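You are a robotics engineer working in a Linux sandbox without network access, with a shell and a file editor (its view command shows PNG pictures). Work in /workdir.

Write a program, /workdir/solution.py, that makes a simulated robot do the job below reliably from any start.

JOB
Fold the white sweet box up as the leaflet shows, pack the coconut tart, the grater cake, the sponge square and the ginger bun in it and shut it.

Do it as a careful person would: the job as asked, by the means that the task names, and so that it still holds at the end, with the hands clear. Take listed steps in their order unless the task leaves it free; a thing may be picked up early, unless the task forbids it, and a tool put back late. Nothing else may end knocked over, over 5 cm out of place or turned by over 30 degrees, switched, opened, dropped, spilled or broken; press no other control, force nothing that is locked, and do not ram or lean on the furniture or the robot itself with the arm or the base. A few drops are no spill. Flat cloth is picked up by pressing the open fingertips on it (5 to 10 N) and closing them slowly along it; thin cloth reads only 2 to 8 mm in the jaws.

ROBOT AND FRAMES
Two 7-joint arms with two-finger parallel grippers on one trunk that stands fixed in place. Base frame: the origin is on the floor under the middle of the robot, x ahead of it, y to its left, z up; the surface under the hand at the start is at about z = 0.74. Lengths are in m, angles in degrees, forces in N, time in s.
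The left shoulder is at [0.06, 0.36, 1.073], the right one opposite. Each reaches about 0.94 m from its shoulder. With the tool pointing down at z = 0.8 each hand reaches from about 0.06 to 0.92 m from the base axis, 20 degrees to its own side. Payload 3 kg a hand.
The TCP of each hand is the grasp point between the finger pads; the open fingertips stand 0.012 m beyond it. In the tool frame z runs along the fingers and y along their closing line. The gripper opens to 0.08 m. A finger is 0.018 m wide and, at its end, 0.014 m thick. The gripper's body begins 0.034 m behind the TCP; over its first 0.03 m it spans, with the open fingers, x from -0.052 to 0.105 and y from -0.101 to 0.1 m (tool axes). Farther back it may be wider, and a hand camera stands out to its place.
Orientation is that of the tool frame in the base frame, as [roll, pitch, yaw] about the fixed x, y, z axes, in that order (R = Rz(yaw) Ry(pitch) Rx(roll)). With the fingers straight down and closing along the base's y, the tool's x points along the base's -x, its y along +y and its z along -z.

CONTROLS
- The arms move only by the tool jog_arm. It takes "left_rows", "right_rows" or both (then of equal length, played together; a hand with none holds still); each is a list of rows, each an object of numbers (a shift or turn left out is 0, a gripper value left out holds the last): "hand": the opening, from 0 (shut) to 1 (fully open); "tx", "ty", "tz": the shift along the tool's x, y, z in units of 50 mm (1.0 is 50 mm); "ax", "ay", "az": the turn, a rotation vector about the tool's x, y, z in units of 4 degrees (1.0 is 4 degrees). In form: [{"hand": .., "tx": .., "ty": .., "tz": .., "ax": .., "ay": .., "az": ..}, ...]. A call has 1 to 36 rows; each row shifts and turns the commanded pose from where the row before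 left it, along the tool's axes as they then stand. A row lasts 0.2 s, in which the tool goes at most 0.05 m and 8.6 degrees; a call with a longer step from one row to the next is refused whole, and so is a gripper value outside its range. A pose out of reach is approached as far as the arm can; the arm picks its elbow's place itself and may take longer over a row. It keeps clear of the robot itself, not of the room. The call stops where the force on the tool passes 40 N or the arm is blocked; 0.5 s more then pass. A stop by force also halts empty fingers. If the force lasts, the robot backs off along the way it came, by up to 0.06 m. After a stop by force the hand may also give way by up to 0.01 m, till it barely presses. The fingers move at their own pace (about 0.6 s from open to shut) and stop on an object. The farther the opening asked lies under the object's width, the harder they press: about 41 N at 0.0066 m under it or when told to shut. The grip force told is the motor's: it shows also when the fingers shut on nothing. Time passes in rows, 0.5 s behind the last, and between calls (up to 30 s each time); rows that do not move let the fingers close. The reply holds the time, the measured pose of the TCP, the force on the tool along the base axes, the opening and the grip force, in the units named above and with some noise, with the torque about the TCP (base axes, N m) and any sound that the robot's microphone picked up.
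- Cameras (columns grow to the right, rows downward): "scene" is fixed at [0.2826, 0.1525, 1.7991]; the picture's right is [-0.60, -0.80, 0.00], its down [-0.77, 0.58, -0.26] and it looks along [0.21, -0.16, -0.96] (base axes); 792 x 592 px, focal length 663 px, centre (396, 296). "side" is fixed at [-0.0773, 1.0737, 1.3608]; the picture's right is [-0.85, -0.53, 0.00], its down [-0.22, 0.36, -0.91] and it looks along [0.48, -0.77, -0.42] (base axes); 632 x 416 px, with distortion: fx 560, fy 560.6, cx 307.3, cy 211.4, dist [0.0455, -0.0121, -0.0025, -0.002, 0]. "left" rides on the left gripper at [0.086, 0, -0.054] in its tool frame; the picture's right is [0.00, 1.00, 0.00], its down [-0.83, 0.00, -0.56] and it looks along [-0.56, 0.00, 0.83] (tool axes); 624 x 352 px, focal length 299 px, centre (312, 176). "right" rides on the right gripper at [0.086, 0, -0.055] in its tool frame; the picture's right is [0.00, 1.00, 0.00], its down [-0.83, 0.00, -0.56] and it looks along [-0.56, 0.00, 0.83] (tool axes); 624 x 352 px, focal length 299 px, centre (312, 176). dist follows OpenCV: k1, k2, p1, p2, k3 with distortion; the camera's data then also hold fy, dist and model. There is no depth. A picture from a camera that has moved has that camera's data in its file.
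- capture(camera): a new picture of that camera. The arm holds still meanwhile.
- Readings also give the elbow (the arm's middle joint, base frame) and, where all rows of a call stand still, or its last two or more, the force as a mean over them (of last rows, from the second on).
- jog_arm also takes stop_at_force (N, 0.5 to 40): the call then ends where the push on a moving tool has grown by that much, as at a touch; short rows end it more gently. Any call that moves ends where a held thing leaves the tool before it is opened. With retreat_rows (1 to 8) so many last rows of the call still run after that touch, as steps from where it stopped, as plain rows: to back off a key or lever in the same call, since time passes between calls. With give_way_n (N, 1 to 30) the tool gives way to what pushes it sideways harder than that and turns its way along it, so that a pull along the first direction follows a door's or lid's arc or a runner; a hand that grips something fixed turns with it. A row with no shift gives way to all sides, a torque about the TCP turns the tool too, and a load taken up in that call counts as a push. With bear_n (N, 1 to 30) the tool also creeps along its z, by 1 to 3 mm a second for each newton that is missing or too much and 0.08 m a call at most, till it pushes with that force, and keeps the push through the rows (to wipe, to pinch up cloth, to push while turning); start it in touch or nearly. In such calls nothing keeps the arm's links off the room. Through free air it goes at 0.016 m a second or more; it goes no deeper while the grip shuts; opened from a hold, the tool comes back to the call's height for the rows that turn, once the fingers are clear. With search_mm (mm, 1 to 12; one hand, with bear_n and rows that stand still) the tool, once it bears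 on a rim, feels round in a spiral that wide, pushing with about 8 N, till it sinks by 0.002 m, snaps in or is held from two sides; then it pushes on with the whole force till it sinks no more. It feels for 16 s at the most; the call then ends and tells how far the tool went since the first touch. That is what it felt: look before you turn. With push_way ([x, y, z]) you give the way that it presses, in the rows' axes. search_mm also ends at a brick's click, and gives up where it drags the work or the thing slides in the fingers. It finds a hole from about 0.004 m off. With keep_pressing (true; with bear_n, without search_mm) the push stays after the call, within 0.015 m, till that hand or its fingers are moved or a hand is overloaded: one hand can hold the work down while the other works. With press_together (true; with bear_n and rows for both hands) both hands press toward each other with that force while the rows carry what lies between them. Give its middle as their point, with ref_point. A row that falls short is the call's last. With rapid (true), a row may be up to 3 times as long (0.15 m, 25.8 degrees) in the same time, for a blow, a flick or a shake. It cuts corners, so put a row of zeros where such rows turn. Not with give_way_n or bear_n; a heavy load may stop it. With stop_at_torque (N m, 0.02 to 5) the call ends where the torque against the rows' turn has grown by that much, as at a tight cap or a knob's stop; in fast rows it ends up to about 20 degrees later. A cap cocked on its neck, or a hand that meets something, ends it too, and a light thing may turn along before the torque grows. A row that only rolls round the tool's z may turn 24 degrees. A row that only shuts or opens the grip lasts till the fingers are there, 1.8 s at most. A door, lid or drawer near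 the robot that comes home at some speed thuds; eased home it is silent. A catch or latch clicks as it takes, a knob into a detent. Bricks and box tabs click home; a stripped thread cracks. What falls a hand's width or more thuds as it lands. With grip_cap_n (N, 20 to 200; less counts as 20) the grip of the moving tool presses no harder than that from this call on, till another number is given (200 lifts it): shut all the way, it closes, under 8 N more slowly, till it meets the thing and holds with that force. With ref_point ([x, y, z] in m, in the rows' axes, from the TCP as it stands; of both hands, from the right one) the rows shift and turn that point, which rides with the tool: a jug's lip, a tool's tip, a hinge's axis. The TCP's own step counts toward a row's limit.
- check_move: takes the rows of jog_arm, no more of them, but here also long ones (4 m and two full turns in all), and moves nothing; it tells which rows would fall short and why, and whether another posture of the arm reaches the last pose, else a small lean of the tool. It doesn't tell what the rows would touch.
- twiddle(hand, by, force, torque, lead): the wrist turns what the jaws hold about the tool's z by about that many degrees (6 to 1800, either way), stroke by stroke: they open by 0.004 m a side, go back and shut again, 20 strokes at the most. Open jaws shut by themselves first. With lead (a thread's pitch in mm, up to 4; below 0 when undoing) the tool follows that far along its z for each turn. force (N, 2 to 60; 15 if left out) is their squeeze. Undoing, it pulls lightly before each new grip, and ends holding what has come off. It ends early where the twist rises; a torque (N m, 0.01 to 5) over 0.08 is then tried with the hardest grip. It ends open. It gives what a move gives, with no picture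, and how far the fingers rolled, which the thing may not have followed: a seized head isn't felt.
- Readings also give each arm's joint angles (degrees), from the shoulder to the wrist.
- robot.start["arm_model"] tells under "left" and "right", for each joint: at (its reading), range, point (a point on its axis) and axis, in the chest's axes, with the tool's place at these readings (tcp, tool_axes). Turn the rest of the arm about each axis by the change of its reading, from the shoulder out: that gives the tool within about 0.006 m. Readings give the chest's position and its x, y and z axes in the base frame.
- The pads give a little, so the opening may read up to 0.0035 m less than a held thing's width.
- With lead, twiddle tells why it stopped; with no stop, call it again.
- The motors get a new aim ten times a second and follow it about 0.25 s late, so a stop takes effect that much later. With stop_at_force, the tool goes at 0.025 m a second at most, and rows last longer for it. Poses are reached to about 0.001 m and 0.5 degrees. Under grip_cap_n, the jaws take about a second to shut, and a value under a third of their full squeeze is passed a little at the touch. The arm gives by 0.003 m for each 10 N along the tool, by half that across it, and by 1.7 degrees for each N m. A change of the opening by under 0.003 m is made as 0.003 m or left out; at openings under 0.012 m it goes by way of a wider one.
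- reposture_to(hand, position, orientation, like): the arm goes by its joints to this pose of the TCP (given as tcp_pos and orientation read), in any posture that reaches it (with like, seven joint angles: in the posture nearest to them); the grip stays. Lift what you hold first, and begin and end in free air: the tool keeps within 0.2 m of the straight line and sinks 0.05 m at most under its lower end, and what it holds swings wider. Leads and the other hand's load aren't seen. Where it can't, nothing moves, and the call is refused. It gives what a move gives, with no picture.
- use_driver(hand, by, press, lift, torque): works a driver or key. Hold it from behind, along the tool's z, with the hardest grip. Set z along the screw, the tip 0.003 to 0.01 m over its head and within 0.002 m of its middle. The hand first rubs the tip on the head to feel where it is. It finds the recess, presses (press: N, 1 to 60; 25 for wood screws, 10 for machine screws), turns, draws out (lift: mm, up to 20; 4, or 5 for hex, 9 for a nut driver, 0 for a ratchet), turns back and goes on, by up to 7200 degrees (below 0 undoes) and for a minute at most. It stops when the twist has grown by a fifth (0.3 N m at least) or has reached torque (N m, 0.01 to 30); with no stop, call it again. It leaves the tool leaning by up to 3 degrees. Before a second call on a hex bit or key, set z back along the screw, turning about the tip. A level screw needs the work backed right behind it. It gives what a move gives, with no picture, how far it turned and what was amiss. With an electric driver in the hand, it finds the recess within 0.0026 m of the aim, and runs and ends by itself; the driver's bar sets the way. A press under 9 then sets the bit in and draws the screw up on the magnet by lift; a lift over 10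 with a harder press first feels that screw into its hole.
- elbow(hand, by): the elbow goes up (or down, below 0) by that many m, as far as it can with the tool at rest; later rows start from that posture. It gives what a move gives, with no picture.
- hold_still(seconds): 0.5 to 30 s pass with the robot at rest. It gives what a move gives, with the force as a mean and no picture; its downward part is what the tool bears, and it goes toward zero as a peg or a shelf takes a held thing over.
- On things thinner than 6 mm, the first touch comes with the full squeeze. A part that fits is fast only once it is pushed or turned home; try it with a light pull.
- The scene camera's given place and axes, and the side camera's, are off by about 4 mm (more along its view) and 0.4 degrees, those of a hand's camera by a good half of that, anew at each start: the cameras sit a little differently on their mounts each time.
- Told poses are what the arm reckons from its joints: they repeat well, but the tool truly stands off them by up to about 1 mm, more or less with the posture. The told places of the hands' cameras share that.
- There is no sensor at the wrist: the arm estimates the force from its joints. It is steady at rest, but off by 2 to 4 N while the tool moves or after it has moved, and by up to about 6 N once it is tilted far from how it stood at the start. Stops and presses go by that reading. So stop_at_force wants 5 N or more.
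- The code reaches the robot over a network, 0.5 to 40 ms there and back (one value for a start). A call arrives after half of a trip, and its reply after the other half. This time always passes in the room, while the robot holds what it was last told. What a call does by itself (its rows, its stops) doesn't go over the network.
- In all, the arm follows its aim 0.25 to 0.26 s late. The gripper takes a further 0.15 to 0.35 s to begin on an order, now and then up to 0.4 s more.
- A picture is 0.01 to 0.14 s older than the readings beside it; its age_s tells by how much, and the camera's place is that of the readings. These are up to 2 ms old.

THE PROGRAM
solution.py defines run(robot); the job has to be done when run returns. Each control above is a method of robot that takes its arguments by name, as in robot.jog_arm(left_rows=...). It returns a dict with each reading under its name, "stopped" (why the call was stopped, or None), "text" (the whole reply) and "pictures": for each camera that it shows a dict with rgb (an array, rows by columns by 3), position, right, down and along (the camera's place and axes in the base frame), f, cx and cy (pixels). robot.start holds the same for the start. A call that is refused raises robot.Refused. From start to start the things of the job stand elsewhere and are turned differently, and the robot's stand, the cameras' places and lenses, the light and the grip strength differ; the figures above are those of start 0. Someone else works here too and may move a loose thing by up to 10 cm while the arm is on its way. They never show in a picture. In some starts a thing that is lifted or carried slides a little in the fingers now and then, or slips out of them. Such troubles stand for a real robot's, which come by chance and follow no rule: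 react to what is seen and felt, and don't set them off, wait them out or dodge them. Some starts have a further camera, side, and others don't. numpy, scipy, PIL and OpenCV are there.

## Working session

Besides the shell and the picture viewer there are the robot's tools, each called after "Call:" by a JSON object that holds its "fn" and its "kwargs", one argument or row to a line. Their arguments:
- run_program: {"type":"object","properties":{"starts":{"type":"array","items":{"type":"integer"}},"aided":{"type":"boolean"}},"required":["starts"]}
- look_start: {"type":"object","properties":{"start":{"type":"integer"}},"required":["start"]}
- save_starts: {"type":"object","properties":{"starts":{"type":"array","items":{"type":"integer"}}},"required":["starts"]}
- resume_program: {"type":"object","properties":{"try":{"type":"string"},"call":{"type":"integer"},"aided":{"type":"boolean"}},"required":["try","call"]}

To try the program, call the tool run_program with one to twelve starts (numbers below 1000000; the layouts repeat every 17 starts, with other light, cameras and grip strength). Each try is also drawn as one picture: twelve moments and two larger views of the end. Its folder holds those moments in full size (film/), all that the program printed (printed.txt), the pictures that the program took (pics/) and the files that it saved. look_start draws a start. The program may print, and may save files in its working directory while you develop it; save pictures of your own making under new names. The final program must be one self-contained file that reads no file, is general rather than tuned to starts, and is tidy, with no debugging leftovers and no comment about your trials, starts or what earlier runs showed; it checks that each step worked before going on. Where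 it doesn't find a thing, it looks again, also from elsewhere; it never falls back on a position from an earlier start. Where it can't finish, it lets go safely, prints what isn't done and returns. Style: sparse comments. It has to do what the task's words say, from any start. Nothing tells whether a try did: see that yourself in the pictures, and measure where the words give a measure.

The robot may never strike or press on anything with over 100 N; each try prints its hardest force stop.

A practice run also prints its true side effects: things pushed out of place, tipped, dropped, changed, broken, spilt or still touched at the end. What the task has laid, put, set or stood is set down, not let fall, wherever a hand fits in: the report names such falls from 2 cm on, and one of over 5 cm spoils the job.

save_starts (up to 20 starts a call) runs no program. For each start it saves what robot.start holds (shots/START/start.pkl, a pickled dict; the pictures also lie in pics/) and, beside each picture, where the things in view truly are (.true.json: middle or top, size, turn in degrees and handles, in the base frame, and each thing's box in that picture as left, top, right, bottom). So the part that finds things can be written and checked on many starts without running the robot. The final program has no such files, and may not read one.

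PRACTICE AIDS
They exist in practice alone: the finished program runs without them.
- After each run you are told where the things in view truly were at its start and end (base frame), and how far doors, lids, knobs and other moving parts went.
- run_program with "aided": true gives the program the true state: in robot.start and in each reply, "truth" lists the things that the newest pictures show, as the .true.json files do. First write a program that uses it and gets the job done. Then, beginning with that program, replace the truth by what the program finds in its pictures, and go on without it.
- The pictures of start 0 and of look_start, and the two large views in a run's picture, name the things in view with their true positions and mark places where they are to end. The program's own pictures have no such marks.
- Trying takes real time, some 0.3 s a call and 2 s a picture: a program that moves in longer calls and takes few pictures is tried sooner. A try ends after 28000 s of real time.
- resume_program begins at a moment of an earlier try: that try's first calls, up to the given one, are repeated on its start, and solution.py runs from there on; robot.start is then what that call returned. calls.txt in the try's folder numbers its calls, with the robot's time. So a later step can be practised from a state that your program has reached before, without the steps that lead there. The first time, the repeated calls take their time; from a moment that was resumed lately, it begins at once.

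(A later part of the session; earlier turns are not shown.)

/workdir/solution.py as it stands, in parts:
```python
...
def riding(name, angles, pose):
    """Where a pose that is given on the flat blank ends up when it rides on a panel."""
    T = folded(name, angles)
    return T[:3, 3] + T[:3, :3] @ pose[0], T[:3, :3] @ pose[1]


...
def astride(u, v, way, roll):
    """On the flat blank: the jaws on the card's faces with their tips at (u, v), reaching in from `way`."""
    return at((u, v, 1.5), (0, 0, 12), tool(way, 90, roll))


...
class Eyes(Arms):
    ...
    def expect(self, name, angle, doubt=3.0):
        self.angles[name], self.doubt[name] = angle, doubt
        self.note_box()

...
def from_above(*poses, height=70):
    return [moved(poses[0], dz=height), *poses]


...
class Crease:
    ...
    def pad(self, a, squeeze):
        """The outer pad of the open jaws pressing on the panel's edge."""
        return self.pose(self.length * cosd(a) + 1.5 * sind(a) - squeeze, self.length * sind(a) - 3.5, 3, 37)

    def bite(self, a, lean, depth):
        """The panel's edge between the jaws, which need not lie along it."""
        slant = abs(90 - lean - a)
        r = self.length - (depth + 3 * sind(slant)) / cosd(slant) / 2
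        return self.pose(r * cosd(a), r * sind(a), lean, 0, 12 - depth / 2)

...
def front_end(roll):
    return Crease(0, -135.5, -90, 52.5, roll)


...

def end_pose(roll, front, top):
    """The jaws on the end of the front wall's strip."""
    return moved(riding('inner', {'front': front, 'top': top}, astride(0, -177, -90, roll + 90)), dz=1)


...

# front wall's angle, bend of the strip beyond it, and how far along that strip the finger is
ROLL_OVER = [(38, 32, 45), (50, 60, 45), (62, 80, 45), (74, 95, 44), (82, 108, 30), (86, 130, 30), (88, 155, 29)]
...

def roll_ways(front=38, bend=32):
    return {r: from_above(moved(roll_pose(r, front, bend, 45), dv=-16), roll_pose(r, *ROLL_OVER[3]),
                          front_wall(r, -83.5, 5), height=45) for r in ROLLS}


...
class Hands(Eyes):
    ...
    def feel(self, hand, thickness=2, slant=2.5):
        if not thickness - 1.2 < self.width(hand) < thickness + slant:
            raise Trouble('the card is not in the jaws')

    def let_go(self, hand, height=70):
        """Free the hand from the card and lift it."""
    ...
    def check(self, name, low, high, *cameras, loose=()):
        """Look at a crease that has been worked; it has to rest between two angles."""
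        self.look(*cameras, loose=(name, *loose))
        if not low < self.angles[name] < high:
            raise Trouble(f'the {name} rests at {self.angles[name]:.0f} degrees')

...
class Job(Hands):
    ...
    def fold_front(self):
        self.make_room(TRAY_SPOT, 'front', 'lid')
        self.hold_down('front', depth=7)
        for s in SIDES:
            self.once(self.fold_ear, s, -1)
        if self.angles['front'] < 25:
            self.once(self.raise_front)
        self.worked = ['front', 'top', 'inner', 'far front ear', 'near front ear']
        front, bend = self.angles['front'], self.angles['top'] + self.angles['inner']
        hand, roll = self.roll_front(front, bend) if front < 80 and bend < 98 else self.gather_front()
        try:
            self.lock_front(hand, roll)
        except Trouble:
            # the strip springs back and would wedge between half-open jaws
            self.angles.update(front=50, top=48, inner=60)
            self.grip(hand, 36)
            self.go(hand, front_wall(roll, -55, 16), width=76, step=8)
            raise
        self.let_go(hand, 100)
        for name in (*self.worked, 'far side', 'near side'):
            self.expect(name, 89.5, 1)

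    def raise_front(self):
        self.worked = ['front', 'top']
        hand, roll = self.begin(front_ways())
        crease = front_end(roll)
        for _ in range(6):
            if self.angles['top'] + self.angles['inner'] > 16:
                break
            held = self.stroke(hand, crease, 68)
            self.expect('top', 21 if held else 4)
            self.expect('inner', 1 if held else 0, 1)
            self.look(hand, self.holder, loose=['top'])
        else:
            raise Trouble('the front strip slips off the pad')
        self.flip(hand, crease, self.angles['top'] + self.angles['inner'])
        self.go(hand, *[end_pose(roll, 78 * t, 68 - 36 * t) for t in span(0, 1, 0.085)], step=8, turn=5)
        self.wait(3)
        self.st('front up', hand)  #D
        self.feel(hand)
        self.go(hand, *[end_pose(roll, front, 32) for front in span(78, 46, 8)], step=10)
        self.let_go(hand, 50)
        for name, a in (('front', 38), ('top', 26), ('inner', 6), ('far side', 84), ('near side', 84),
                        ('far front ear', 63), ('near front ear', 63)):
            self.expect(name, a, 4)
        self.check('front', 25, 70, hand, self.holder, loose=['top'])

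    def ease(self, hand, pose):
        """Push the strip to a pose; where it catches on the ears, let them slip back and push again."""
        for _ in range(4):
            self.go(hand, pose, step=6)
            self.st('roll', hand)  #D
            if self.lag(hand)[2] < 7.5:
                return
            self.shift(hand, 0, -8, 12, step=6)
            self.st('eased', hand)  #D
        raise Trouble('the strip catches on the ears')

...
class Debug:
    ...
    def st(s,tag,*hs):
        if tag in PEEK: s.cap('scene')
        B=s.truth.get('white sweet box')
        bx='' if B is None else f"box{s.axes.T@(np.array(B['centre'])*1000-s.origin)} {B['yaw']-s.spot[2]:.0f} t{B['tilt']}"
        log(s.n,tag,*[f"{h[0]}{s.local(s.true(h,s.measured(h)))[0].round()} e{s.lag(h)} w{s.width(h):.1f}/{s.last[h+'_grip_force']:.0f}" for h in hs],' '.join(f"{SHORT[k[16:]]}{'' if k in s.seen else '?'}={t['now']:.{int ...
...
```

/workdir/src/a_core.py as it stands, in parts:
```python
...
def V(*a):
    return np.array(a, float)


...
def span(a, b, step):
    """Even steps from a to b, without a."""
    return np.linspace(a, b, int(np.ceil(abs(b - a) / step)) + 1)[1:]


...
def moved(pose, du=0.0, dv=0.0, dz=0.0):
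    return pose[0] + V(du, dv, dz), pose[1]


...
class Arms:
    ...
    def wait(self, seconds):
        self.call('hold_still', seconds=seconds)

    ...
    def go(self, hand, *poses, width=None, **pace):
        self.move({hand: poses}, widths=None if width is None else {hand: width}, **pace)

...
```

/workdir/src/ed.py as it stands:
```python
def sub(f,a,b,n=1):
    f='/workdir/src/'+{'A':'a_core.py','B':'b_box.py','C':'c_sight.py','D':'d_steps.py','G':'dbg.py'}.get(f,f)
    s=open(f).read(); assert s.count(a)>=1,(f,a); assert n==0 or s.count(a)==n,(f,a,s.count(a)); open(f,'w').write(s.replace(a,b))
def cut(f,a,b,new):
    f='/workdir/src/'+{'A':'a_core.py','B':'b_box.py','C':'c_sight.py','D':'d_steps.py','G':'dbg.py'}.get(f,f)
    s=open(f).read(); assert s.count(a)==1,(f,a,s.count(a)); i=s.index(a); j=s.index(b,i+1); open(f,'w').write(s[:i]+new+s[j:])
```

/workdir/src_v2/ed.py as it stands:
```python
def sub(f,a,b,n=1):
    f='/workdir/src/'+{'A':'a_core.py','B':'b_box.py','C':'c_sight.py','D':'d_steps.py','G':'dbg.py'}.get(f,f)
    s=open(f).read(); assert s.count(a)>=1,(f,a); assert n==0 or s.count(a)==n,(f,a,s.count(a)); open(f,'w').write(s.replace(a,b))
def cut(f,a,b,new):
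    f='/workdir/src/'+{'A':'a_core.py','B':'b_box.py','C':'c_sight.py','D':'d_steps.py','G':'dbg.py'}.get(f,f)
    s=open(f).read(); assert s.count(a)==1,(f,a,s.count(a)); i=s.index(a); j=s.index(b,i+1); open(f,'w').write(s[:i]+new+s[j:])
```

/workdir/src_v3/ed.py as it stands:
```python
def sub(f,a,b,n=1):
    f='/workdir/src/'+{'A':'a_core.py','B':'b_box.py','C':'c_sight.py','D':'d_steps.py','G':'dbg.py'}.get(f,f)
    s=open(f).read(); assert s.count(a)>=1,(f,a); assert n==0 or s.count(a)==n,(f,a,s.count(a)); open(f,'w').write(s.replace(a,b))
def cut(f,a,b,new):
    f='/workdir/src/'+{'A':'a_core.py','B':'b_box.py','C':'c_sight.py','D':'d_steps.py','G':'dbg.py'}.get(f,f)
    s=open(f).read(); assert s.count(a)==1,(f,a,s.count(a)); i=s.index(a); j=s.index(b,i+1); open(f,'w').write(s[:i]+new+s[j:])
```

```bash
cd /workdir; sed -n 780,1100p src/d_steps.py; cat src/e_run.py src/t_all.py; cat src/b_box.py
```

```text
            self.go(hand, self.grasp, step=8, turn=4)
            raise
        self.let_go(hand)

    def tip(self, a, b):
        self.go(self.holder, *[tipped(self.grasp, t, t if max(a, b) > 15 else 1) for t in span(a - 0.1, b, 5)], turn=4)

    def fold_flap(self):
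        """Stand the back wall up by the flap; lay it down again to bend the flap over."""
        self.worked = ['back', 'lid', 'flap']
        back, lid, bend = (self.angles[name] for name in self.worked)
        tip = max(0, 30 - back - lid)
        hand, roll = self.begin(flap_ways(back, lid, bend))
        crease = flap(roll)
        self.tip(0, tip)
        back -= tip / 10
        self.seize(hand, flap_pose(roll, back, lid, bend, tip), opening=76, back=50)
        steps, start = span(0, 1, 0.05), V(back, lid, bend)
        self.move({self.holder: [tipped(self.grasp, tip * (1 - t), tip * (1 - t)) for t in steps],
                   hand: [flap_pose(roll, *(start + (UPRIGHT - start) * t), tip * (1 - t)) for t in steps]}, step=20)
        self.wait(1)
        self.st('back up', *HANDS)  #D
        self.feel(hand)
        self.go(hand, *[flap_pose(roll, *(UPRIGHT * (1 - t) + V(0, 0, 70 * t))) for t in steps[:-1]], step=20)
        self.go(hand, crease.pinch(70, 15), step=6)
        self.swing(hand, crease, 70, 122, 15)
        self.st('122', *HANDS)  #D
        self.feel(hand)
        self.shift(hand, dz=-4, step=3)
        self.go(hand, crease.lay(124, -32, 3, 8, 25), width=8, step=3)
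        self.go(hand, crease.lay(132, -31, 4, 8, 28), crease.lay(142, -26, 5, 8, 29), step=3)
        self.go(hand, crease.lay(150, -12, 5, 16, 29), *[crease.lay(a, 0, 4, 16, 29) for a in span(150, 170, 6)],
                width=16, step=4)
        self.wait(4)
        self.st('flat', hand)  #D
        self.go(hand, *[crease.lay(a, 0, 0, 16, 29) for a in span(170, 135, 12)], step=6)
        self.shift(hand, dz=100, step=15)
        for name, a in (('flap', 100), ('back', 4), ('lid', 0)):
            self.expect(name, a, 4)
        self.check('flap', 88, 125, hand, 'scene')

    def fold_wing(self, s):
        """With the tray tipped the wing is off the table; the jaws close on it as the tray comes down."""
        name = SIDES[s] + ' wing'
        self.worked = [name]
        hand, roll = self.begin(wing_ways(s))
        crease = wing(s, roll)
        pinch = crease.pinch(70, 15)
        self.grip(hand, 50)
        self.tip(0, 12)
        self.go(hand, moved(pinch, 16 * s, 0, 70), moved(pinch, 16 * s), step=15)
        self.go(hand, moved(pinch, 8 * s), step=4)
        self.go(hand, moved(pinch, 4 * s), width=28, step=3)
        self.st('half', hand)  #D
        self.move({self.holder: [self.grasp], hand: [pinch]}, step=6, turn=4, widths={hand: 0})
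        self.wait(0.5)
        self.st('down', *HANDS)  #D
        self.feel(hand)
        self.expect(name, self.bend(hand, crease, 70, 122, 15))
        self.check(name, 58, 100, hand, 'scene')

    def raise_lid(self, top):
        """Push the lid up from behind, let its creases take a set and ease it back."""
        self.worked = ['back', 'lid']
        total = self.angles['back'] + self.angles['lid']
        tip = 30 if total < 22 else 0
        start = total - 22 if tip else total - 12
        ways = raise_ways(start, tip, top)
        hand, _ = self.begin(ways)
        self.grip(hand, 0)
        if tip:
            self.tip(0, tip)
        self.go(hand, behind(start, tip), step=20)
        self.go(hand, *[behind(a, tip) for a in span(start, total + 8, 5)], step=15)
        if tip:
            self.move({self.holder: [tipped(self.grasp, t, t) for t in span(tip, 0, 4)],
                       hand: [behind(total + 45 - t * 37 / tip, t) for t in span(tip, 0, 4)]}, step=15)
        self.go(hand, *[behind(a) for a in span(total + 8 + 37 * bool(tip), top, 6)], step=15)
        self.wait(4)
        self.st('raised', *HANDS)  #D
        rest = 0.75 * top - 38
        self.go(hand, *[behind(a) for a in span(top, rest - 10, 6)], step=15)
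        self.shift(hand, dv=75, dz=30)
        self.expect('back', 0.75 * rest, 6)
        self.expect('lid', 0.25 * rest, 6)
        self.check('back', 15, 90, 'scene', hand, self.holder, loose=['lid'])

    def bend_lid(self):
        self.make_room(SHUT_SPOT, 'bend', 'pack', 'shut')
        plan = self.pair('bend')[0]
        hand = self.arrive(plan)
        self.grip(hand, 40)
        self.go(hand, moved(plan.poses[1], dz=6))
        self.holder = hand
        self.go(hand, moved(plan.poses[1], dz=-4), step=3)
        self.st('rim', hand)  #D
        self.raise_lid(135)
        self.let_go(hand)
        self.make_room(SHUT_SPOT, 'shut', 'pack')
        self.make_room(SHUT_SPOT, 'pack', 'shut')

    def grasps(self, name):
        """The yaws at which the open fingers come down round a sweet clear of the other sweets and of the walls."""
        point, turn = self.sweets[name]
        others, gaps = [self.things[other] for other in self.sweets if other != name], {}
        for yaw in turn + np.arange(0, 360, 45 if SWEETS[name][1] is BROWN else 90):
            tips = point + grid((-9, 9), (-48, -34, 34, 48), [12]) @ Rz(yaw).T
            beyond = (np.abs((tips - self.origin) @ self.axes)[:, :2] - (81.5, 84)).max(1)
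            gaps[yaw - self.spot[2]] = min(block_gap(tips, others).min(), np.abs(beyond).min() - 3)
        return [yaw for yaw, gap in gaps.items() if gap > min(max(gaps.values()) - 1, 6)]

    def pack_way(self, name, grasp, lean, place):
        """The poses that take a sweet to its place in the box; a square one is gripped by the sides next to `grasp`."""
        point, turn = self.sweets[name]
        u, v, z = self.local((point, np.eye(3)))[0]
        if SWEETS[name][1] is not BROWN:
            grasp += (turn - self.spot[2] - grasp + 45) % 90 - 45
        here, there = foot(u, v, z + 5 - lean / 10, tool(grasp, lean)), (V(*SWEETS[name][3], 20), tool(place))
        return [raised(here, 110), here, raised(here), raised(there), there]

    def pack_ways(self, name):
        """Ways to pack a sweet; the camera keeps off the lid."""
        inside, (u, v) = self.in_box(self.sweets[name][0]), SWEETS[name][3]
        places = [yaw for yaw in ((45, 225) if u * v > 0 else (135, -45)) if v < 0 or sind(yaw) > 0]
        grasps = [yaw for yaw in self.grasps(name) if not inside or sind(yaw) > -0.1]
        return {(grasp, lean, place): self.pack_way(name, grasp, lean, place)
                for lean in ((0,) if inside else (0, 20)) for grasp in grasps for place in places}

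    def locate(self, name):
        """Find a sweet, from ever more places; the board and the other sweets may have been moved too."""
        self.things.pop(name, None)
        self.park_both()
        views = self.views(*CAMERAS)
        self.find_board(views)
        for other in set(self.sweets) - self.packed:
            self.find_sweet(views, other)
        for hand, y in (('right', -200), ('left', 200), ('right', 100)):
            if self.find_sweet(views, name):
                return
            self.overlook(hand, 600, y, 450)
            views = self.views(hand)
        if not self.find_sweet(views, name):
            raise Trouble(f'the {name} was not found')

    def stays(self, hand, name, limit):
        """Look whether a sweet is still where it was."""
        was = self.sweets.pop(name)[0]
        return self.find_sweet(self.views(hand), name, was) and np.linalg.norm(self.sweets[name][0] - was) < limit

    def in_place(self, name):
        point = self.local((self.sweets[name][0], np.eye(3)))[0]
        return np.linalg.norm(point[:2] - SWEETS[name][3]) < 12

    def pack(self, name):
        """Look at a sweet from above and again from close by, then take it; two like looks from above also do."""
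        before = np.inf
        for _ in range(7):
            if name not in self.sweets:
                self.locate(name)
            if self.in_place(name):
                return self.packed.add(name)
            plan = self.choose(self.pack_ways(name), near=('board', *SWEETS))
            hand = self.start(plan)
            self.grip(hand, 68)
            if self.stays(hand, name, 12):
                log(self.n, 'sweet', self.sweet_error(name))  #D
                point, (above, *way) = self.sweets[name][0], self.pack_way(name, *plan.key)
                self.go(hand, above, moved(way[0], dz=24), step=18)
                if self.stays(hand, name, 6) or np.linalg.norm(point - before) < 4:
                    self.transfer(hand, name, *way)
                else:
                    self.go(hand, above)
                before = point
        raise Trouble(f'the {name} does not stay put')

    def transfer(self, hand, name, grasp, lifted, over, place):
        """Take a sweet to its place and look whether it is there; if that is cut short, put it back."""
        self.go(hand, grasp, step=12)
        self.sweets.pop(name, None)
        home, self.laden = self.world(grasp), hand
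        try:
            self.take(hand, name)
            self.go(hand, lifted, step=15)
            self.keep(hand, name)
            self.go(hand, over, step=30)
            self.look(hand, 'scene')
            self.keep(hand, name)
            self.go(hand, over, moved(place, dz=8), step=18)
            self.go(hand, moved(place, dz=0.5), step=3)
            self.st('placed', hand)  #D
        except Trouble:
            if self.squeeze(hand) > 0.3:
                home = self.local(home)
                self.go(hand, raised(self.pose(hand)), raised(home), home, step=15)
            raise
        finally:
            self.laden = None
            self.grip(hand, self.width(hand) + 14)
            self.go(hand, raised(self.pose(hand), 110), step=20)
        self.find_sweet(self.views(hand), name, self.world(place)[0])
        name in self.sweets and log(self.n, 'sweet', self.sweet_error(name))  #D

    def squeeze(self, hand):
        """The grip's force, as a mean of some readings."""
        return np.mean([self.call('hold_still', seconds=0.5)[hand + '_grip_force'] for _ in range(3)])

    def take(self, hand, name):
        """Close the jaws bit by bit till they hold the sweet too lightly to dent it."""
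        for width in SWEETS[name][2]:
            self.grip(hand, width)
            self.wait(0.7)
            force = self.squeeze(hand)
            log(self.n, 'take', width, self.width(hand), force)  #D
            if force > 0.5 and width < 50:
                break
        self.keep(hand, name)

    def keep(self, hand, name):
        force = self.squeeze(hand)
        log(self.n, 'keep', self.width(hand), force)  #D
        if force < 0.3:
            raise Trouble(f'the {name} is not between the jaws')

    def fold_lid_in(self):
        """Both hands press the wings in and take the lid down till the wings are inside the walls."""
        self.worked = ['back', 'lid', *WINGS]
        self.make_room(SHUT_SPOT, 'shut')
        self.park_both()
        self.peek(HANDS, (0, 130, 70), (20, -20, 50), 380)
        self.look(*CAMERAS, loose=['back', 'lid'])
        back, lid = self.angles['back'], self.angles['lid']
        plans = self.choose_pair('right', cheek_ways(-1, back, lid), cheek_ways(1, back, lid), together=True)
        self.start(plans[0])
        self.start(plans[1], True)
        if self.look(*CAMERAS) > 20:
            raise Trouble('the box has been moved')

        def both(stages, **pace):
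            ways = {plan.hand: [cheek(s, *stage, plan.key) for stage in stages] for s, plan in zip((-1, 1), plans)}
            self.move(ways, **pace)

        back, lid = self.angles['back'], self.angles['lid']
        both([(back, lid, 115)], widths=dict.fromkeys(HANDS, 0), step=15)
        both([(back, lid, 96)], step=10)
        both([(back, lid, 77.5)], step=3)
        self.st('squeezed', *HANDS)  #D
        for stage in LID_PATH:
            if sum(stage) > back + lid + 8:
                both([(*stage, 77.5)], step=8)
                self.st('path', *HANDS)  #D
        self.wait(6)
        self.st('set', *HANDS)  #D
        both([(*LID_PATH[-1], 100)], step=5)
        self.move({hand: [moved(self.pose(hand), dz=70)] for hand in HANDS})
        for name, a in (('back', 90), ('lid', 67), ('far wing', 90), ('near wing', 90)):
            self.expect(name, a)
        self.check('lid', 52, 95, *CAMERAS, loose=['back', *WINGS])
        if min(self.angles[name] for name in WINGS) < 76:
            raise Trouble('a wing is outside its wall')

    def shut_lid(self):
        lid = min(self.angles['lid'], 85)
        hand, yaw = self.begin(press_ways(lid))
        self.grip(hand, 0)
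        self.go(hand, moved(lid_press(lid, yaw), dz=12), step=20)
        self.go(hand, *[lid_press(a, yaw) for a in span(lid - 4, 91.5, 4)], step=3)
        self.wait(4)
        self.st('pressed', hand)  #D
        self.shift(hand, dz=80)
        self.expect('lid', 90)
        self.expect('flap', 92)
        self.check('lid', 84, 180, self.peek(HANDS, (0, -30, 40), (20, 40, 0, -20, 160), 240, (-25, -15)), 'scene')

    def steps(self):
        return {'finding the blank': [self.survey],
                **{f'folding the {name} side': [self.fold_side, s] for s, name in SIDES.items()},
                'folding the back ears': [self.fold_back_corners],
                'rolling the front wall over': [self.fold_front],
                'folding the back wall, the flap and the wings': [self.fold_lid_parts],
                'bending the lid': [self.bend_lid],
                **{f'packing the {name}': [self.pack, name] for name in SWEETS},
                'tucking the wings in': [self.fold_lid_in],
                'shutting the lid': [self.shut_lid]}

    def recover(self):
        """Let go, and find out how things stand now."""
        self.withdraw()
        if self.done:
            views = self.views('scene')
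            for hand, yaws in zip(HANDS, ((-40, -70), (50, 20))):
                with suppress(Trouble):
                    views += self.views(self.peek([hand], (0, 40, 20), yaws, 400))
            self.look(views=views, loose=self.worked)

    def attempt(self, label, step, *args):
        """Try a step till it is done, or till it has failed some times at the same point."""
        failures = []
        while failures.count(len(self.done)) < TRIES:
            try:
                if failures:
                    self.recover()
                self.once(step, *args)
                return True
            except Trouble as trouble:
                print(f'While {label}: {trouble}')
                log(self.n, 'TROUBLE', trouble)  #D
                self.st('halt', *HANDS)  #D
                failures.append(len(self.done))
        return False

    def work(self):
        steps = self.steps()
        for label, step in list(steps.items()):
            if not self.attempt(label, *step):
                break
            del steps[label]
        with suppress(Trouble):
            self.withdraw()
        print('Not done: ' + '; '.join(steps) if steps else 'Done.')


def run(robot):
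    Job(robot).work()
class Halt(Exception): pass
def halt(*a,**k): raise Halt
TRIES=1
RESUME=None
def run(robot):
    b=Bot(robot); b.note(robot.start)
    if RESUME:
        import base64
        n,blob=RESUME; st,aim,*_=pickle.loads(base64.b64decode(blob)); b.n=n
        for k,v in st.items(): setattr(b,k,v)
        if b.holder:
            h=b.holder; p,R=b.aim[h]; b.aim[h]=aim[h]
        prep(b)
    if TRIES==1: b.withdraw=lambda: None
    with suppress(Halt): b.work()
    log('END t=%.0f pics %d'%(b.last['t'],b.pics))
def prep(b): pass


# ---------------------------------------------------------------- the blank

def symmetric(half):
    """An outline that is the same on either side of the v axis."""
    return half + [(-u, v) for u, v in half[::-1]]


WING = [(77, 142), (85, 144.5), (92, 149.5), (100, 157.5), (110, 172.5), (117.3, 187.5), (117.3, 276), (77, 291.5)]
TAB = [(28, -188), (29, -190.7), (59, -190.7), (60, -188)]
# name: (parent, a point of its crease, the way it runs from there, outline on the flat blank)
PANELS = {'base': (None, None, None, symmetric([(81.5, -86.5), (81.5, 86.5)])),
          'front': ('base', (0, -86.5), -90, symmetric([(82, -135.5), (82, -86.5)])),
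          'top': ('front', (0, -135.5), -90, symmetric([(78, -141.5), (78, -135.5)])),
          'inner': ('top', (0, -141.5), -90, symmetric(TAB + [(75, -188), (78, -141.5)])),
          'back': ('base', (0, 86.5), 90, symmetric([(81, 86.5), (81, 135.5)])),
          'lid': ('back', (0, 135.5), 90, symmetric([(77, 135.5), (77, 298)])),
          'flap': ('lid', (0, 298), 90, symmetric([(72, 298), (60, 338)]))}
SIDES = {1: 'far', -1: 'near'}
ENDS = {1: 'back', -1: 'front'}
PANELS.update({
    f'{side} {part}': (parent, (s * point[0], point[1]), way, [(s * u, v) for u, v in outline])
    for s, side in SIDES.items() for part, parent, point, way, outline in (
        ('side', 'base', (81.5, 0), 90 - 90 * s, [(81.5, -83), (130, -83), (130, 84), (81.5, 84)]),
        ('back ear', side + ' side', (0, 84), 90, [(84, 84), (128, 84), (128, 120), (118, 140), (84, 140)]),
        ('front ear', side + ' side', (0, -83), -90, [(84, -142), (118, -142), (128, -122), (128, -83), (84, -83)]),
        ('wing', 'lid', (77, 0), 90 - 90 * s, WING))})
CREASES = list(PANELS)[1:]
LEAST = V(*[-25 if 'ear' in name.split() else 0 for name in CREASES])
WINGS = ('far wing', 'near wing')
LID = ('back', 'lid', 'flap', *WINGS)
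SLABS = {name: np.array([(u, v, z) for z in (0, 3) for u, v in panel[3]], float) for name, panel in PANELS.items()}


def folded(name, angles):
    """The transform that takes a panel from its place on the flat blank to its place at these crease angles."""
    parent, point, way, _ = PANELS[name]
    if parent is None:
        return np.eye(4)
    return folded(parent, angles) @ hinge(V(*point, 1.5), spin((sind(way), -cosd(way), 0), angles.get(name, 0)))


def hinge(point, R):
    T = np.zeros(R.shape[:-2] + (4, 4))
    T[..., :3, :3], T[..., :3, 3], T[..., 3, 3] = R, point - R @ point, 1
    return T


def riding(name, angles, pose):
    """Where a pose that is given on the flat blank ends up when it rides on a panel."""
    T = folded(name, angles)
    return T[:3, 3] + T[:3, :3] @ pose[0], T[:3, :3] @ pose[1]


def spot_on(name, angles, u, v, z):
    return riding(name, angles, (V(u, v, z), np.eye(3)))[0]


def corners(angles):
    """The corners of each panel in the work frame."""
    return {name: SLABS[name] @ T[:3, :3].T + T[:3, 3] for name in PANELS for T in [folded(name, angles)]}


def rim_points():
    """Points along the edges of both faces of each panel, with what tells the edge's outward side."""
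    rows = []
    for k, panel in enumerate(PANELS.values()):
        outline = np.array(panel[3], float)
        for a, b in zip(outline, np.roll(outline, -1, 0)):
            n = int(np.linalg.norm(b - a) / 7)
            for t in (np.arange(n) + 0.5) / max(n, 1):
                p = a + (b - a) * t
                rows += [(k, [(*p, z, 1), (*(p + (b - a) / n / 4), z, 1), (*p, 3 - z, 1), (*outline.mean(0), 1.5, 1)])
                         for z in (0, 3)]
    return np.array([k for k, _ in rows]), np.array([points for _, points in rows])


RIM_PANEL, RIM = rim_points()


def astride(u, v, way, roll):
    """On the flat blank: the jaws on the card's faces with their tips at (u, v), reaching in from `way`."""
    return at((u, v, 1.5), (0, 0, 12), tool(way, 90, roll))
```

```bash
cd /workdir; ls runs | tail -12; cat src/dbg.py; grep -n "" runs/154*/log.txt | cut -c1-260; echo; sed -n '/raise_front/,$p' runs/152_start63/log.txt | sed -E 's/(LW|RW|LB|RB|LID|BW|FL)\??=[0-9-]+ //g' | cut -c1-200 | head -60
```

```text
150_start63
150_start64
150_start66
150_start67
150_start68
150_start70
151_start68
152_start60
152_start63
152_start68
153_start63
154_start63

import pickle,time,copy
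np.set_printoptions(suppress=True, precision=1, linewidth=200)
LOG=open('log.txt','w')
def log(*a): print(*a,file=LOG,flush=True)
SHORT={'right side':'RS','left side':'LS','right back ear':'RB','left back ear':'LB','right front ear':'RF','left front ear':'LF','front wall':'FW','wall top':'WT','inner wall':'IW','back wall':'BW','lid':'LID','lid flap':'FL','right lid wing':'RW','left lid wing':'LW'}
MINE={'far side':'RS','near side':'LS','far back ear':'RB','near back ear':'LB','far front ear':'RF','near front ear':'LF','front':'FW','top':'WT','inner':'IW','back':'BW','lid':'LID','flap':'FL','far wing':'RW','near wing':'LW'}
KEEP=('casts','spot','angles','doubt','fix','trust','things','top','sweets','table','done','packed','holder','clicks','grasp','worked')
CHEAT=False; PEEK=()
class Debug:
    truth={}; seen=set(); n=0; pics=0
    def note(s,rep):
        if rep.get('truth'):
            s.seen=set()
            for t in rep['truth']: s.truth[t['name']]=t; s.seen.add(t['name'])
    def call(s,name,**kw):
        try: rep=super().call(name,**kw)
        except Trouble as t: s.n+=1; log(s.n,'REFUSED',t); raise
        s.n+=1; s.note(rep)
        extra=[l for l in rep['text'].split('\n') if l.strip() and not l.startswith(('t:','left_','right_','chest','stopped','left joints','right joints','picture','stops so far'))]
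        if name=='capture': extra=[]; s.rep=rep; s.pics+=1
        if extra or rep['stopped']: log(s.n,name,'TEXT',extra,'STOP',rep['stopped'])
        if name=='reposture_to':
            d=np.abs(s.joints(kw['hand'])-kw['like']).max()
            if d>8: log(s.n,'repost',kw['hand'],s.joints(kw['hand']),V(*kw['like']))
        return rep
    def state(s): return copy.deepcopy({k:getattr(s,k) for k in KEEP if hasattr(s,k)})
    def view(s,camera):
        v=super().view(camera); v.n=s.n
        pic=dict(s.rep['pictures'][camera]); pic['rgb']=cv2.imencode('.png',pic['rgb'])[1]
        pickle.dump(({k:x for k,x in s.last.items() if k not in ('pictures','text','truth')},camera,pic),open(f'v{s.n}.pkl','wb'))
        return v
    def true_angles(s): return {m:s.truth[k]['now'] for m,c in MINE.items() for k in ['white sweet box '+{v:k for k,v in SHORT.items()}[c]] if k in s.seen}
    def true_frame(s):
        B=s.truth['white sweet box']; x,y=np.array(B['centre'][:2])*1000; yaw=B['yaw']; ys=[]
        for a,b_,off in (('left side','right side',0),('front wall','back wall',-90)):
            a,b_='white sweet box '+a,'white sweet box '+b_
            if a in s.seen and b_ in s.seen:
                d=np.array(s.truth[b_]['pivot'])-s.truth[a]['pivot']; ys.append(np.degrees(np.arctan2(d[1],d[0]))+off)
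        return V(x,y,np.mean([yaw]+[q for q in ys if abs(q-yaw)<1]))
    def fit(s,views,*a,**k):
        s.used=views; s.share=super().fit(views,*a,**k); return s.share
    def errs(s,loose=()):
        T=s.true_angles()
        e='' if 'white sweet box' not in s.seen else s.spot-s.true_frame()
        return f"sh{s.share:.2f} {s.spot.round()} err{e} "+' '.join(f"{MINE[c]}={a:.0f}"+(f"({T[c]:.0f})" if c in T else '')+(f"~{s.spread[c]:.1f}" if c in loose else '') for c,a in s.angles.items() if c in loose or abs(a-T.get(c,a))>4)
    def look(s,*hands,loose=(),views=None):
        st=s.state(); t=time.process_time(); views=views or s.views(*hands)
        pickle.dump((st,[v.n for v in views],loose,s.true_angles(),s.true_frame() if 'white sweet box' in s.seen else None),open(f'look{s.n}.pkl','wb'))
        try: d=super().look(*hands,loose=loose,views=views)
        except Trouble:
            log(s.n,'LOOK FAILED',s.errs(loose)); d=0
            if not CHEAT: raise
        log(s.n,'look',''.join(v.camera[0] for v in views),'d%.0f'%d,s.errs(loose),'%.1fs'%(time.process_time()-t))
        if CHEAT:
            for k,a in s.true_angles().items():
                if abs(a-s.angles[k])>9: log('  CHEAT',k); s.angles[k]=a
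            if 'white sweet box' in s.seen and np.abs((s.spot-s.true_frame())*(1,1,2)).max()>4: log('  CHEAT spot'); s.spot=s.true_frame(); d=0
        return d
    def st(s,tag,*hs):
        if tag in PEEK: s.cap('scene')
        B=s.truth.get('white sweet box')
        bx='' if B is None else f"box{s.axes.T@(np.array(B['centre'])*1000-s.origin)} {B['yaw']-s.spot[2]:.0f} t{B['tilt']}"
        log(s.n,tag,*[f"{h[0]}{s.local(s.true(h,s.measured(h)))[0].round()} e{s.lag(h)} w{s.width(h):.1f}/{s.last[h+'_grip_force']:.0f}" for h in hs],' '.join(f"{SHORT[k[16:]]}{'' if k in s.seen else '?'}={t['now']:.{int(abs(t['now'])<4)}f}" for k,t in s.truth.items() if 'now' in t and abs(t['now'])>.3),bx)
    def hold_down(s,*a,**k):
        if not s.holder: super().hold_down(*a,**k)
    def cap(s,c): return s.call('capture',camera=c)['pictures'][c]
    def start(s,plan,busy=False):
        log(s.n,'plan',plan.hand[0],plan.key,'room %.0f'%plan.room)
        return super().start(plan,busy)
    def sweet_error(s,name):
        p,y=s.sweets[name]; T=s.truth.get(name)
        return (name,s.local((p,np.eye(3)))[0])+((p[:2]-1000*V(*T['centre'][:2]),round((y-T['yaw']+45)%90-45),T['centre'][2],T.get('tilt')) if name in s.seen else ())
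    def once(s,step,*args):
        pickle.dump((s.state(),s.aim,{k:x for k,x in s.last.items() if k not in ('pictures','text','truth')}),open(f'state{s.n}.pkl','wb')); super().once(step,*args)
    def make_room(s,*a):
        if s.holder: return
        t=time.process_time(); super().make_room(*a); log(s.n,'make_room',a[1],'%.1fs'%(time.process_time()-t))
class Bot(Debug,Job): pass
1:1 start r[   1. -154.   57.] e[0. 0. 0.] w2.0/44 IW=32 WT=37 FW=4 RB=88 LB=88 LF=60 RF=60 LID=0.6 RW=0.8 box[1.2 1.  2. ] -0 t0
2:2 t68 b0 r[   1. -157.   52.] e[ 1.  -1.5  0.2] w2.0/44 IW=31 WT=38 FW=0.8 RB=88 LB=88 LF=60 RF=60 LID=0.6 RW=0.8 box[1.2 1.  1. ] -0 t0
3:3 t80 b0 r[   0. -146.   55.] e[ 0.5 -1.4  0. ] w2.2/44 IW=31 WT=51 RB=88 LB=88 LF=60 RF=60 LID=0.6 RW=0.8 box[1.2 1.  1. ] -0 t0
4:4 t80 b20 r[   1. -145.   56.] e[ 0.6 -2.6  0.4] w2.2/44 IW=31 WT=52 RB=88 LB=88 LF=60 RF=60 LID=0.6 RW=0.8 box[0.3 1.3 1. ] -0 t0
5:5 t90 b20 r[   0. -135.   57.] e[ 0.5 -1.6  1. ] w2.2/44 IW=30 WT=64 RB=88 LB=88 LF=60 RF=60 LID=0.6 RW=0.8 box[0.3 1.3 2. ] -0 t0
6:6 t100 b20 r[   0. -125.   56.] e[ 0.4 -1.   1.3] w2.2/44 IW=28 WT=76 RB=88 LB=88 LF=60 RF=60 LID=0.6 RW=0.8 box[0.3 1.3 1. ] -0 t0
7:7 t110 b20 r[   1. -116.   54.] e[ 0.7 -1.   1.9] w2.2/44 IW=27 WT=86 RB=88 LB=88 LF=60 RF=60 LID=0.6 RW=0.8 box[0.3 1.3 1. ] -0 t0
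8:8 t110 b40 r[   1. -115.   53.] e[ 0.7 -1.2  3. ] w2.2/44 IW=25 WT=89 RB=88 LB=88 LF=60 RF=60 LID=0.6 RW=0.8 box[0.3 1.3 1. ] -0 t0
9:9 w r[   1. -115.   53.] e[ 0.6 -0.7  2.9] w2.2/44 IW=24 WT=91 RB=88 LB=88 LF=60 RF=60 LID=0.6 RW=0.8 box[0.3 1.3 1. ] -0 t0
10:10 f0 t70 r[   1. -154.   54.] e[0.6 0.3 1.1] w2.2/44 IW=14 WT=58 RB=88 LB=88 LF=60 RF=60 LID=0.6 RW=0.8 box[0.3 1.3 1. ] -0 t0
11:11 f30 t55 r[   0. -135.   80.] e[ 0.2 -1.8 -0.5] w2.2/44 BW=3.6 IW=13 WT=64 FW=9 RB=88 LB=88 LF=60 RF=60 LID=0.6 RW=0.8 box[0.3 1.3 7. ] -0 t4
12:12 f60 t50 r[  0. -94.  95.] e[ 0.4 -0.9 -0. ] w2.2/43 BW=0.6 IW=9 WT=51 FW=53 RB=88 LB=88 LF=74 RF=74 LID=0.6 RW=0.7 box[0.3 1.3 3. ] -0 t1
13:13 f78 t50 r[  0. -64.  93.] e[0.4 0.  0.1] w2.2/44 IW=10 WT=46 FW=74 RB=88 LB=88 LF=84 RF=84 LID=0.6 RW?=0.7 LS=72 box[0.3 1.3 2. ] -0 t0
14:14 f46 t50 r[  -0. -113.   91.] e[-0.1  1.8  0.4] w2.2/43 IW=8 WT=47 FW=44 RB=88 LB=88 LF=69 RF=69 LID=0.6 RW=0.7 LS?=72 box[0.3 1.3 1. ] -0 t0
15:17 free r[  -0. -111.  143.] e[-0.3  2.2 -0.4] w22.1/0 IW=13 WT=47 FW=34 RB=88 LB=88 LF=62 RF=62 LID=0.6 RW=0.7 LS?=72 box[0.3 1.3 2. ] -0 t0

267 == raise_front t=367
267 plan r 0 room 48
270 look rl d1 sh0.85 [515. 179.  18.] err[ 0.6 -0.7  0.2]  0.3s
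273 table r[   0. -156.   15.] e[ 0.1 -0.7  2.9] w73.9/0 LS?=86 RS?=86 LF=60 RF=60 RW=0.8 LID=0.6 LW?=1.2 box[0.6 0.6 2. ] -0 t0
279 prelude r[  -0. -155.   17.] e[-0.3 -0.   0.3] w73.9/0 LS?=86 FW=0.7 RS?=86 LF=60 RF=60 RW=0.8 LID=0.6 LW?=1.2 box[-0.4  0.9  2. ] -0 t0
294 stroke r[   0. -130.   63.] e[ 0.4 -2.8  1.7] w74.5/2 LS?=86 FW=7 RS?=86 WT=34 LF=60 RF=60 IW=14 RW=0.8 LID=0.6 LW?=1.2 box[0.6 0.6 1. ] -0 t0
298 look rl d0 sh0.88 [515. 179.  18.] err[-0.3 -0.5  0. ] WT=16(15)~2.3 0.6s
302 shut r[   1. -178.   28.] e[ 0.7 -0.8  6.8] w12.3/44 LS?=86 RS?=86 WT=17 LF=60 RF=60 IW=10 RW=0.8 LID=0.6 LW?=1.2 box[0.8 1.4 2. ] -0 t0
304 flip r[   0. -153.   57.] e[ 0.5 -1.9  1.3] w2.0/44 LS?=86 FW=4 RS?=86 WT=37 LF=60 RF=60 IW=32 RW=0.8 LID=0.6 LW?=1.2 box[0.8 1.4 1. ] -0 t0
306 front up r[  0. -78. 102.] e[ 0.2 -0.2  1. ] w2.0/44 LS?=86 FW=76 RS?=86 WT=21 LF=84 RF=84 IW=14 RW=0.8 LID=0.6 LW?=1.2 box[0.8 1.4 2. ] -0 t0
312 look rl d1 sh0.92 [514. 180.  18.] err[-1.1 -1.3 -0.2] FW=38(39)~2.1 WT=27(18)~4.9 IW=7(14) LB=84(88) 0.8s
312 plan r 0 room 53
315 look rl d1 sh0.93 [514. 180.  18.] err[-0.8 -0.7 -0.1] WT=26(18) IW=6(14) LB=84(88) 0.3s
318 roll r[   0. -145.   95.] e[0.5 0.2 0.4] w51.8/0 LS?=86 FW=59 RS?=86 WT=26 LF=77 RF=77 IW=20 RW=0.7 LID=0.6 LW?=1.1 box[1.  0.4 1. ] 0 t0
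319 roll r[   0. -116.   88.] e[0.1 0.1 1.8] w51.8/0 LS?=86 FW=72 RS?=86 WT=39 LF=82 RF=82 IW=29 RW=0.7 LID=0.6 LW?=1.1 box[1.  0.4 1. ] 0 t0
320 roll r[  0. -95.  77.] e[0.2 3.  4.8] w52.1/0 LS?=86 FW=87 RS?=86 WT=42 LF=105 RF=105 IW=36 RW=0.7 LID=0.6 LW?=1.1 box[1.  0.4 1. ] 0 t0
321 roll r[  0. -86.  69.] e[0.2 3.5 9.3] w52.1/1 LS=79 FW=94 RS?=86 WT=42 LF=118 RF=118 IW=40 RW?=0.7 LID=0.6 LW?=1.1 box[1.  0.4 1. ] 0 t0
322 eased r[  0. -95.  74.] e[0.3 2.1 1.8] w52.1/0 LS?=79 FW=84 RS?=86 WT=47 LF=97 RF=96 IW=40 RW=0.7 LID=0.6 LW?=1.1 box[1.  0.4 1. ] 0 t0
323 roll r[  0. -88.  66.] e[0.1 1.8 6.1] w51.8/0 LS=83 FW=91 RS?=86 WT=51 LF=101 RF=100 IW=43 RW?=0.7 LID=0.6 LW?=1.1 box[1.  0.4 1. ] 0 t0
324 roll r[  1. -88.  63.] e[ 1.2  1.8 12.9] w51.5/0 LS=84 FW=91 RS?=86 WT=39 LF=99 RF=98 IW=67 RW?=0.7 LID=0.6 LW?=1.1 box[1.  0.4 1. ] 0 t0
325 eased r[ -1. -96.  64.] e[-0.5  1.7  1.9] w52.1/0 LS=85 FW=78 RS?=86 WT=49 LF=88 RF=88 IW=64 RW?=0.7 LID=0.6 LW?=1.1 box[1.  0.4 1. ] 0 t0
326 roll r[  0. -87.  52.] e[0.3 2.2 2.3] w52.1/0 LS=86 FW=88 RS?=86 WT=59 LF=89 RF=89 IW=70 RW?=0.7 LID=0.6 LW?=1.1 box[1.  0.4 1. ] 0 t0
327 roll r[  0. -93.  46.] e[0.2 3.4 3. ] w52.4/2 LS=86 FW=88 RS?=86 WT=61 LF=89 RF=89 IW=86 RW?=0.7 LID=0.6 LW?=1.1 box[1.  0.4 1. ] 0 t0
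329 hooked r[ -0. -73.  29.] e[-0.3  0.8  0.3] w36.7/1 LS=87 FW=88 RS?=86 WT=55 LF=89 RF=89 IW=91 RW?=0.7 LID=0.7 LW?=1.1 box[ 0.7 -0.5  1. ] 0 t0
334 pinched r[ -0. -83.  28.] e[-0.2  0.3  0.4] w8.7/44 LS=88 FW=91 BW=-1.1 RS?=87 WT=58 LF=90 RF=90 IW=121 RW?=0.7 LW?=1.1 box[1.  0.4 5. ] 0 t0
338 light r[  0. -83.  25.] e[0.4 0.2 0.7] w9.5/5 LS=88 FW=90 RS?=87 WT=58 LF=90 RF=90 IW=120 RW?=0.7 LW?=1.1 box[ 0.7 -0.5  1. ] 0 t0
342 palm r[  1. -83.  21.] e[1.4 0.2 8. ] w9.5/5 LS=88 FW=90 RS?=87 WT=60 LF=90 RF=90 IW=119 RW?=0.7 LW?=1.1 box[ 0.7 -0.5  2. ] 0 t0
346 light r[  0. -83.  24.] e[ 0.3 -0.   0.3] w9.2/6 LS?=88 FW=90 RS=88 WT=60 LF=90 RF=90 IW=120 RW?=0.7 LW?=1.1 box[-0.2 -0.2  4. ] 0 t1
350 palm r[  1. -83.  21.] e[1.1 0.4 8. ] w9.2/6 LS?=88 FW=90 RS=88 WT=61 LF=90 RF=90 IW=119 RW?=0.7 LW?=1.1 box[-0.2 -0.2  2. ] 0 t0
354 light r[  0. -83.  24.] e[0.4 0.4 0.4] w9.0/10 LS?=88 FW=90 BW=-0.6 RS=88 WT=60 LF=90 RF=90 IW=120 RW?=0.7 LW?=1.1 box[-0.2 -0.2  4. ] 0 t0
358 palm r[  1. -83.  21.] e[0.7 0.6 8.1] w9.0/10 LS?=88 FW=90 RS=88 WT=61 LF=90 RF=90 IW=119 RW?=0.7 LW?=1.1 box[0.1 0.7 2. ] 0 t0
362 light r[  0. -83.  25.] e[0.1 0.6 0.9] w9.0/22 LS?=88 FW=90 BW=-0.7 RS=88 WT=59 LF=90 RF=90 IW=120 RW?=0.7 LW?=1.1 box[-0.2 -0.2  5. ] 0 t0
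366 palm r[  1. -83.  22.] e[0.9 0.6 8.5] w9.0/23 LS?=88 FW=90 RS=88 WT=60 LF=90 RF=90 IW=120 RW?=0.7 LW?=1.1 box[0.1 0.7 2. ] 0 t0
370 light r[  0. -83.  25.] e[0.2 0.5 0.7] w9.0/19 LS?=88 FW=90 BW=-0.7 RS=88 WT=59 LF=90 RF=90 IW=120 RW?=0.7 LW?=1.1 box[0.1 0.7 5. ] 0 t0
374 palm r[  1. -83.  22.] e[0.8 1.  8.5] w9.0/19 LS?=88 FW=90 RS=88 WT=60 LF=90 RF=90 IW=120 RW?=0.7 LW?=1.1 box[0.1 0.7 2. ] 0 t0
378 light r[  0. -84.  26.] e[ 0.1 -0.1  1.5] w9.2/6 LS?=88 FW=90 BW=-0.8 RS=88 WT=60 LF=90 RF=90 IW=120 RW?=0.7 LW?=1.1 box[-0.2 -0.2  5. ] 0 t0
382 palm r[  1. -83.  21.] e[1.  0.6 8. ] w9.2/6 LS?=88 FW=90 RS=88 WT=61 LF=90 RF=90 IW=119 RW?=0.7 LW?=1.1 box[0.1 0.7 2. ] 0 t0
386 light r[  1. -83.  25.] e[0.8 0.1 1.1] w9.0/17 LS?=88 FW=90 BW=-1.1 RS=88 WT=59 LF=90 RF=90 IW=120 RW?=0.7 LW?=1.1 box[-0.2 -0.2  6. ] 0 t0
390 palm r[  1. -83.  21.] e[1.2 0.6 8.2] w9.0/18 LS?=88 FW=90 RS=88 WT=60 LF=90 RF=90 IW=120 RW?=0.7 LW?=1.1 box[0.1 0.7 2. ] 0 t0
394 light r[  0. -83.  26.] e[0.1 0.4 1.5] w9.0/9 LS?=88 FW=90 BW=-0.8 RS=88 WT=60 LF=90 RF=90 IW=120 RW?=0.7 LW?=1.1 box[-1.2  0.1  5. ] 0 t0
398 palm r[  1. -83.  21.] e[0.8 0.8 8.1] w9.0/10 LS?=88 FW=90 RS=88 WT=60 LF=90 RF=90 IW=119 RW?=0.7 LW?=1.1 box[0.1 0.7 2. ] 0 t0
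402 light r[  1. -83.  26.] e[0.8 0.8 1.6] w9.8/4 LS?=88 FW=90 RS=88 WT=58 LF=90 RF=90 IW=120 RW?=0.7 LID=0.6 LW?=1.1 box[-0.2 -0.2  5. ] 0 t1
406 palm r[  1. -83.  21.] e[1.  0.7 7.9] w9.8/4 LS?=88 FW=90 RS=88 WT=60 LF=90 RF=90 IW=119 RW?=0.7 LW?=1.1 box[-0.2 -0.2  1. ] 0 t0
410 light r[ -0. -83.  26.] e[-0.   0.4  1.5] w9.0/12 LS?=88 FW=90 BW=-0.8 RS=88 WT=59 LF=90 RF=90 IW=120 RW?=0.7 LW?=1.1 box[-1.2  0.1  6. ] 0 t0
414 palm r[  1. -82.  21.] e[1.3 1.1 8.2] w9.0/12 LS?=88 FW=90 RS=88 WT=60 LF=90 RF=90 IW=119 RW?=0.7 LW?=1.1 box[0.1 0.7 2. ] 0 t0
417 TROUBLE the tabs do not click
417 halt l[ -0. 136.  81.] e[-0.1  0.2 -0.7] w70.3/0 r[  0. -55.  30.] e[0.4 0.5 1.7] w75.6/0 LS=88 FW=59 BW=0.7 RS=88 WT=36 LF=86 RF=86 IW=75 RW?=0.7 LW?=1.1 box[-0.3 12.4  4. ] 0 t1
426 plan l (-40, 0) room 50
428 plan r (50, 0) room 221
430 repost right [ -6.5   2.5  13.8 117.9  -1.5  57.3 -25.9] [  9.4   2.4  -2.3 117.9  -0.5  57.2 -26.5]
432 look slr d24 sh0.99 [506. 202.  18.] err[ 0.1 -0.6  0. ] FW=50(50)~0.7 WT=36(34)~3.6 IW=69(71)~3.9 RF=56(85)~1.7 LS=81(87) LF=50(84)~1.4 1.4s
432 == fold_front t=569
432 make_room front 0.8s
432 plan l (0, 126, 90, 18, 180) room 41
435 look ls d1 sh0.98 [506. 202.  18.] err[ 0.3 -1.   0.1] IW=67(71) 0.4s
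438 hold l[  0. 129.  17.] e[ 0.2 -0.5  7. ] w70.0/0 LS=87 FW?=50 RS=87 WT?=34 LF?=84 RF=85 IW?=71 RW=0.7 LW=1.0 box[-0.   1.1  1. ] -0 t0
438 plan r 0 room 53
441 look rl d1 sh0.93 [506. 202.  18.] err[-0.2 -0.7 -0.1] IW=67(71) RF=56(85) LF=50(84) 0.3s
443 gather r[ -0. -56.  60.] e[-0.1 -0.7  0.8] w75.9/1 LS=85 FW=85 RS?=87 WT=34 LF=89 RF=89 IW=71 RW?=0.7 LW?=1.0 box[0.4 0.6 2. ] 0 t0
444 gather r[ -0. -63.  58.] e[-0.  -0.1  0.2] w61.9/1 LS=85 FW=84 RS?=87 WT=34 LF=89 RF=89 IW=71 RW?=0.7 LW?=1.0 box[0.4 0.6 2. ] 0 t0
```

```bash
cd /workdir; cp -r src src_v4; PYTHONPATH=src python - <<'E'
from ed import *
cut('D','def end_pose(roll, front, top):','# front wall\'s angle, bend', '''def end_pose(roll, front, top, inner=0):
    """The jaws on the end of the front wall's strip."""
    angles = {'front': front, 'top': top, 'inner': inner}
    return moved(riding('inner', angles, astride(0, -177, -90, roll + 90)), dz=1)


# the angles of the front, top and inner creases that the held strip is led through
FLIPPED, TOP_SET, WALL_SET, EASED = V(0, 68, 0), V(0, 145, -38), V(78, 50, 0), V(46, 50, 0)


def front_ways():
    return {r: from_above(c.pad(0, -5), c.pad(0, 7), c.bite(25, 22, 11),
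                          *[end_pose(r, *angles) for angles in (FLIPPED, TOP_SET, WALL_SET)])
            for r in ROLLS for c in [front_end(r)]}


''')
cut('D',"        self.go(hand, *[end_pose(roll, 78 * t, 68 - 36 * t)","    def ease(",'''        for a, b, pause in ((FLIPPED, TOP_SET, 3), (TOP_SET, FLIPPED, 0), (FLIPPED, WALL_SET, 3), (WALL_SET, EASED, 0)):
            self.go(hand, *[end_pose(roll, *(a + (b - a) * t)) for t in span(0, 1, 0.085)], step=8, turn=5)
            if pause:
                self.wait(pause)
            self.st('led', hand)  #D
            self.feel(hand)
        self.let_go(hand, 50)
        for name, a in (('front', 35), ('top', 46), ('inner', 11), ('far side', 84), ('near side', 84),
                        ('far front ear', 62), ('near front ear', 62)):
            self.expect(name, a, 4)
        self.check('front', 22, 70, hand, self.holder, loose=['top'])

''')
sub('D',"if self.angles['front'] < 25:","if self.angles['front'] < 22:")
sub('D',"def roll_ways(front=38, bend=32):","def roll_ways(front=35, bend=57):")
E
./res.sh runs/152_start63 267 1; echo "Bot.fold_lid_parts=halt" >> solution.py; python -c "import solution"; grep -n "def span" -A6 src/a_core.py
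```

```text
54:def span(a, b, step):
55-    """Even steps from a to b, without a."""
56-    return np.linspace(a, b, int(np.ceil(abs(b - a) / step)) + 1)[1:]
57-
58-
59-def tool(yaw, lean=0.0, roll=0.0):
60-    """Fingers down, closing along yaw + 90; the hand leans toward yaw, then rolls about the fingers."""
```

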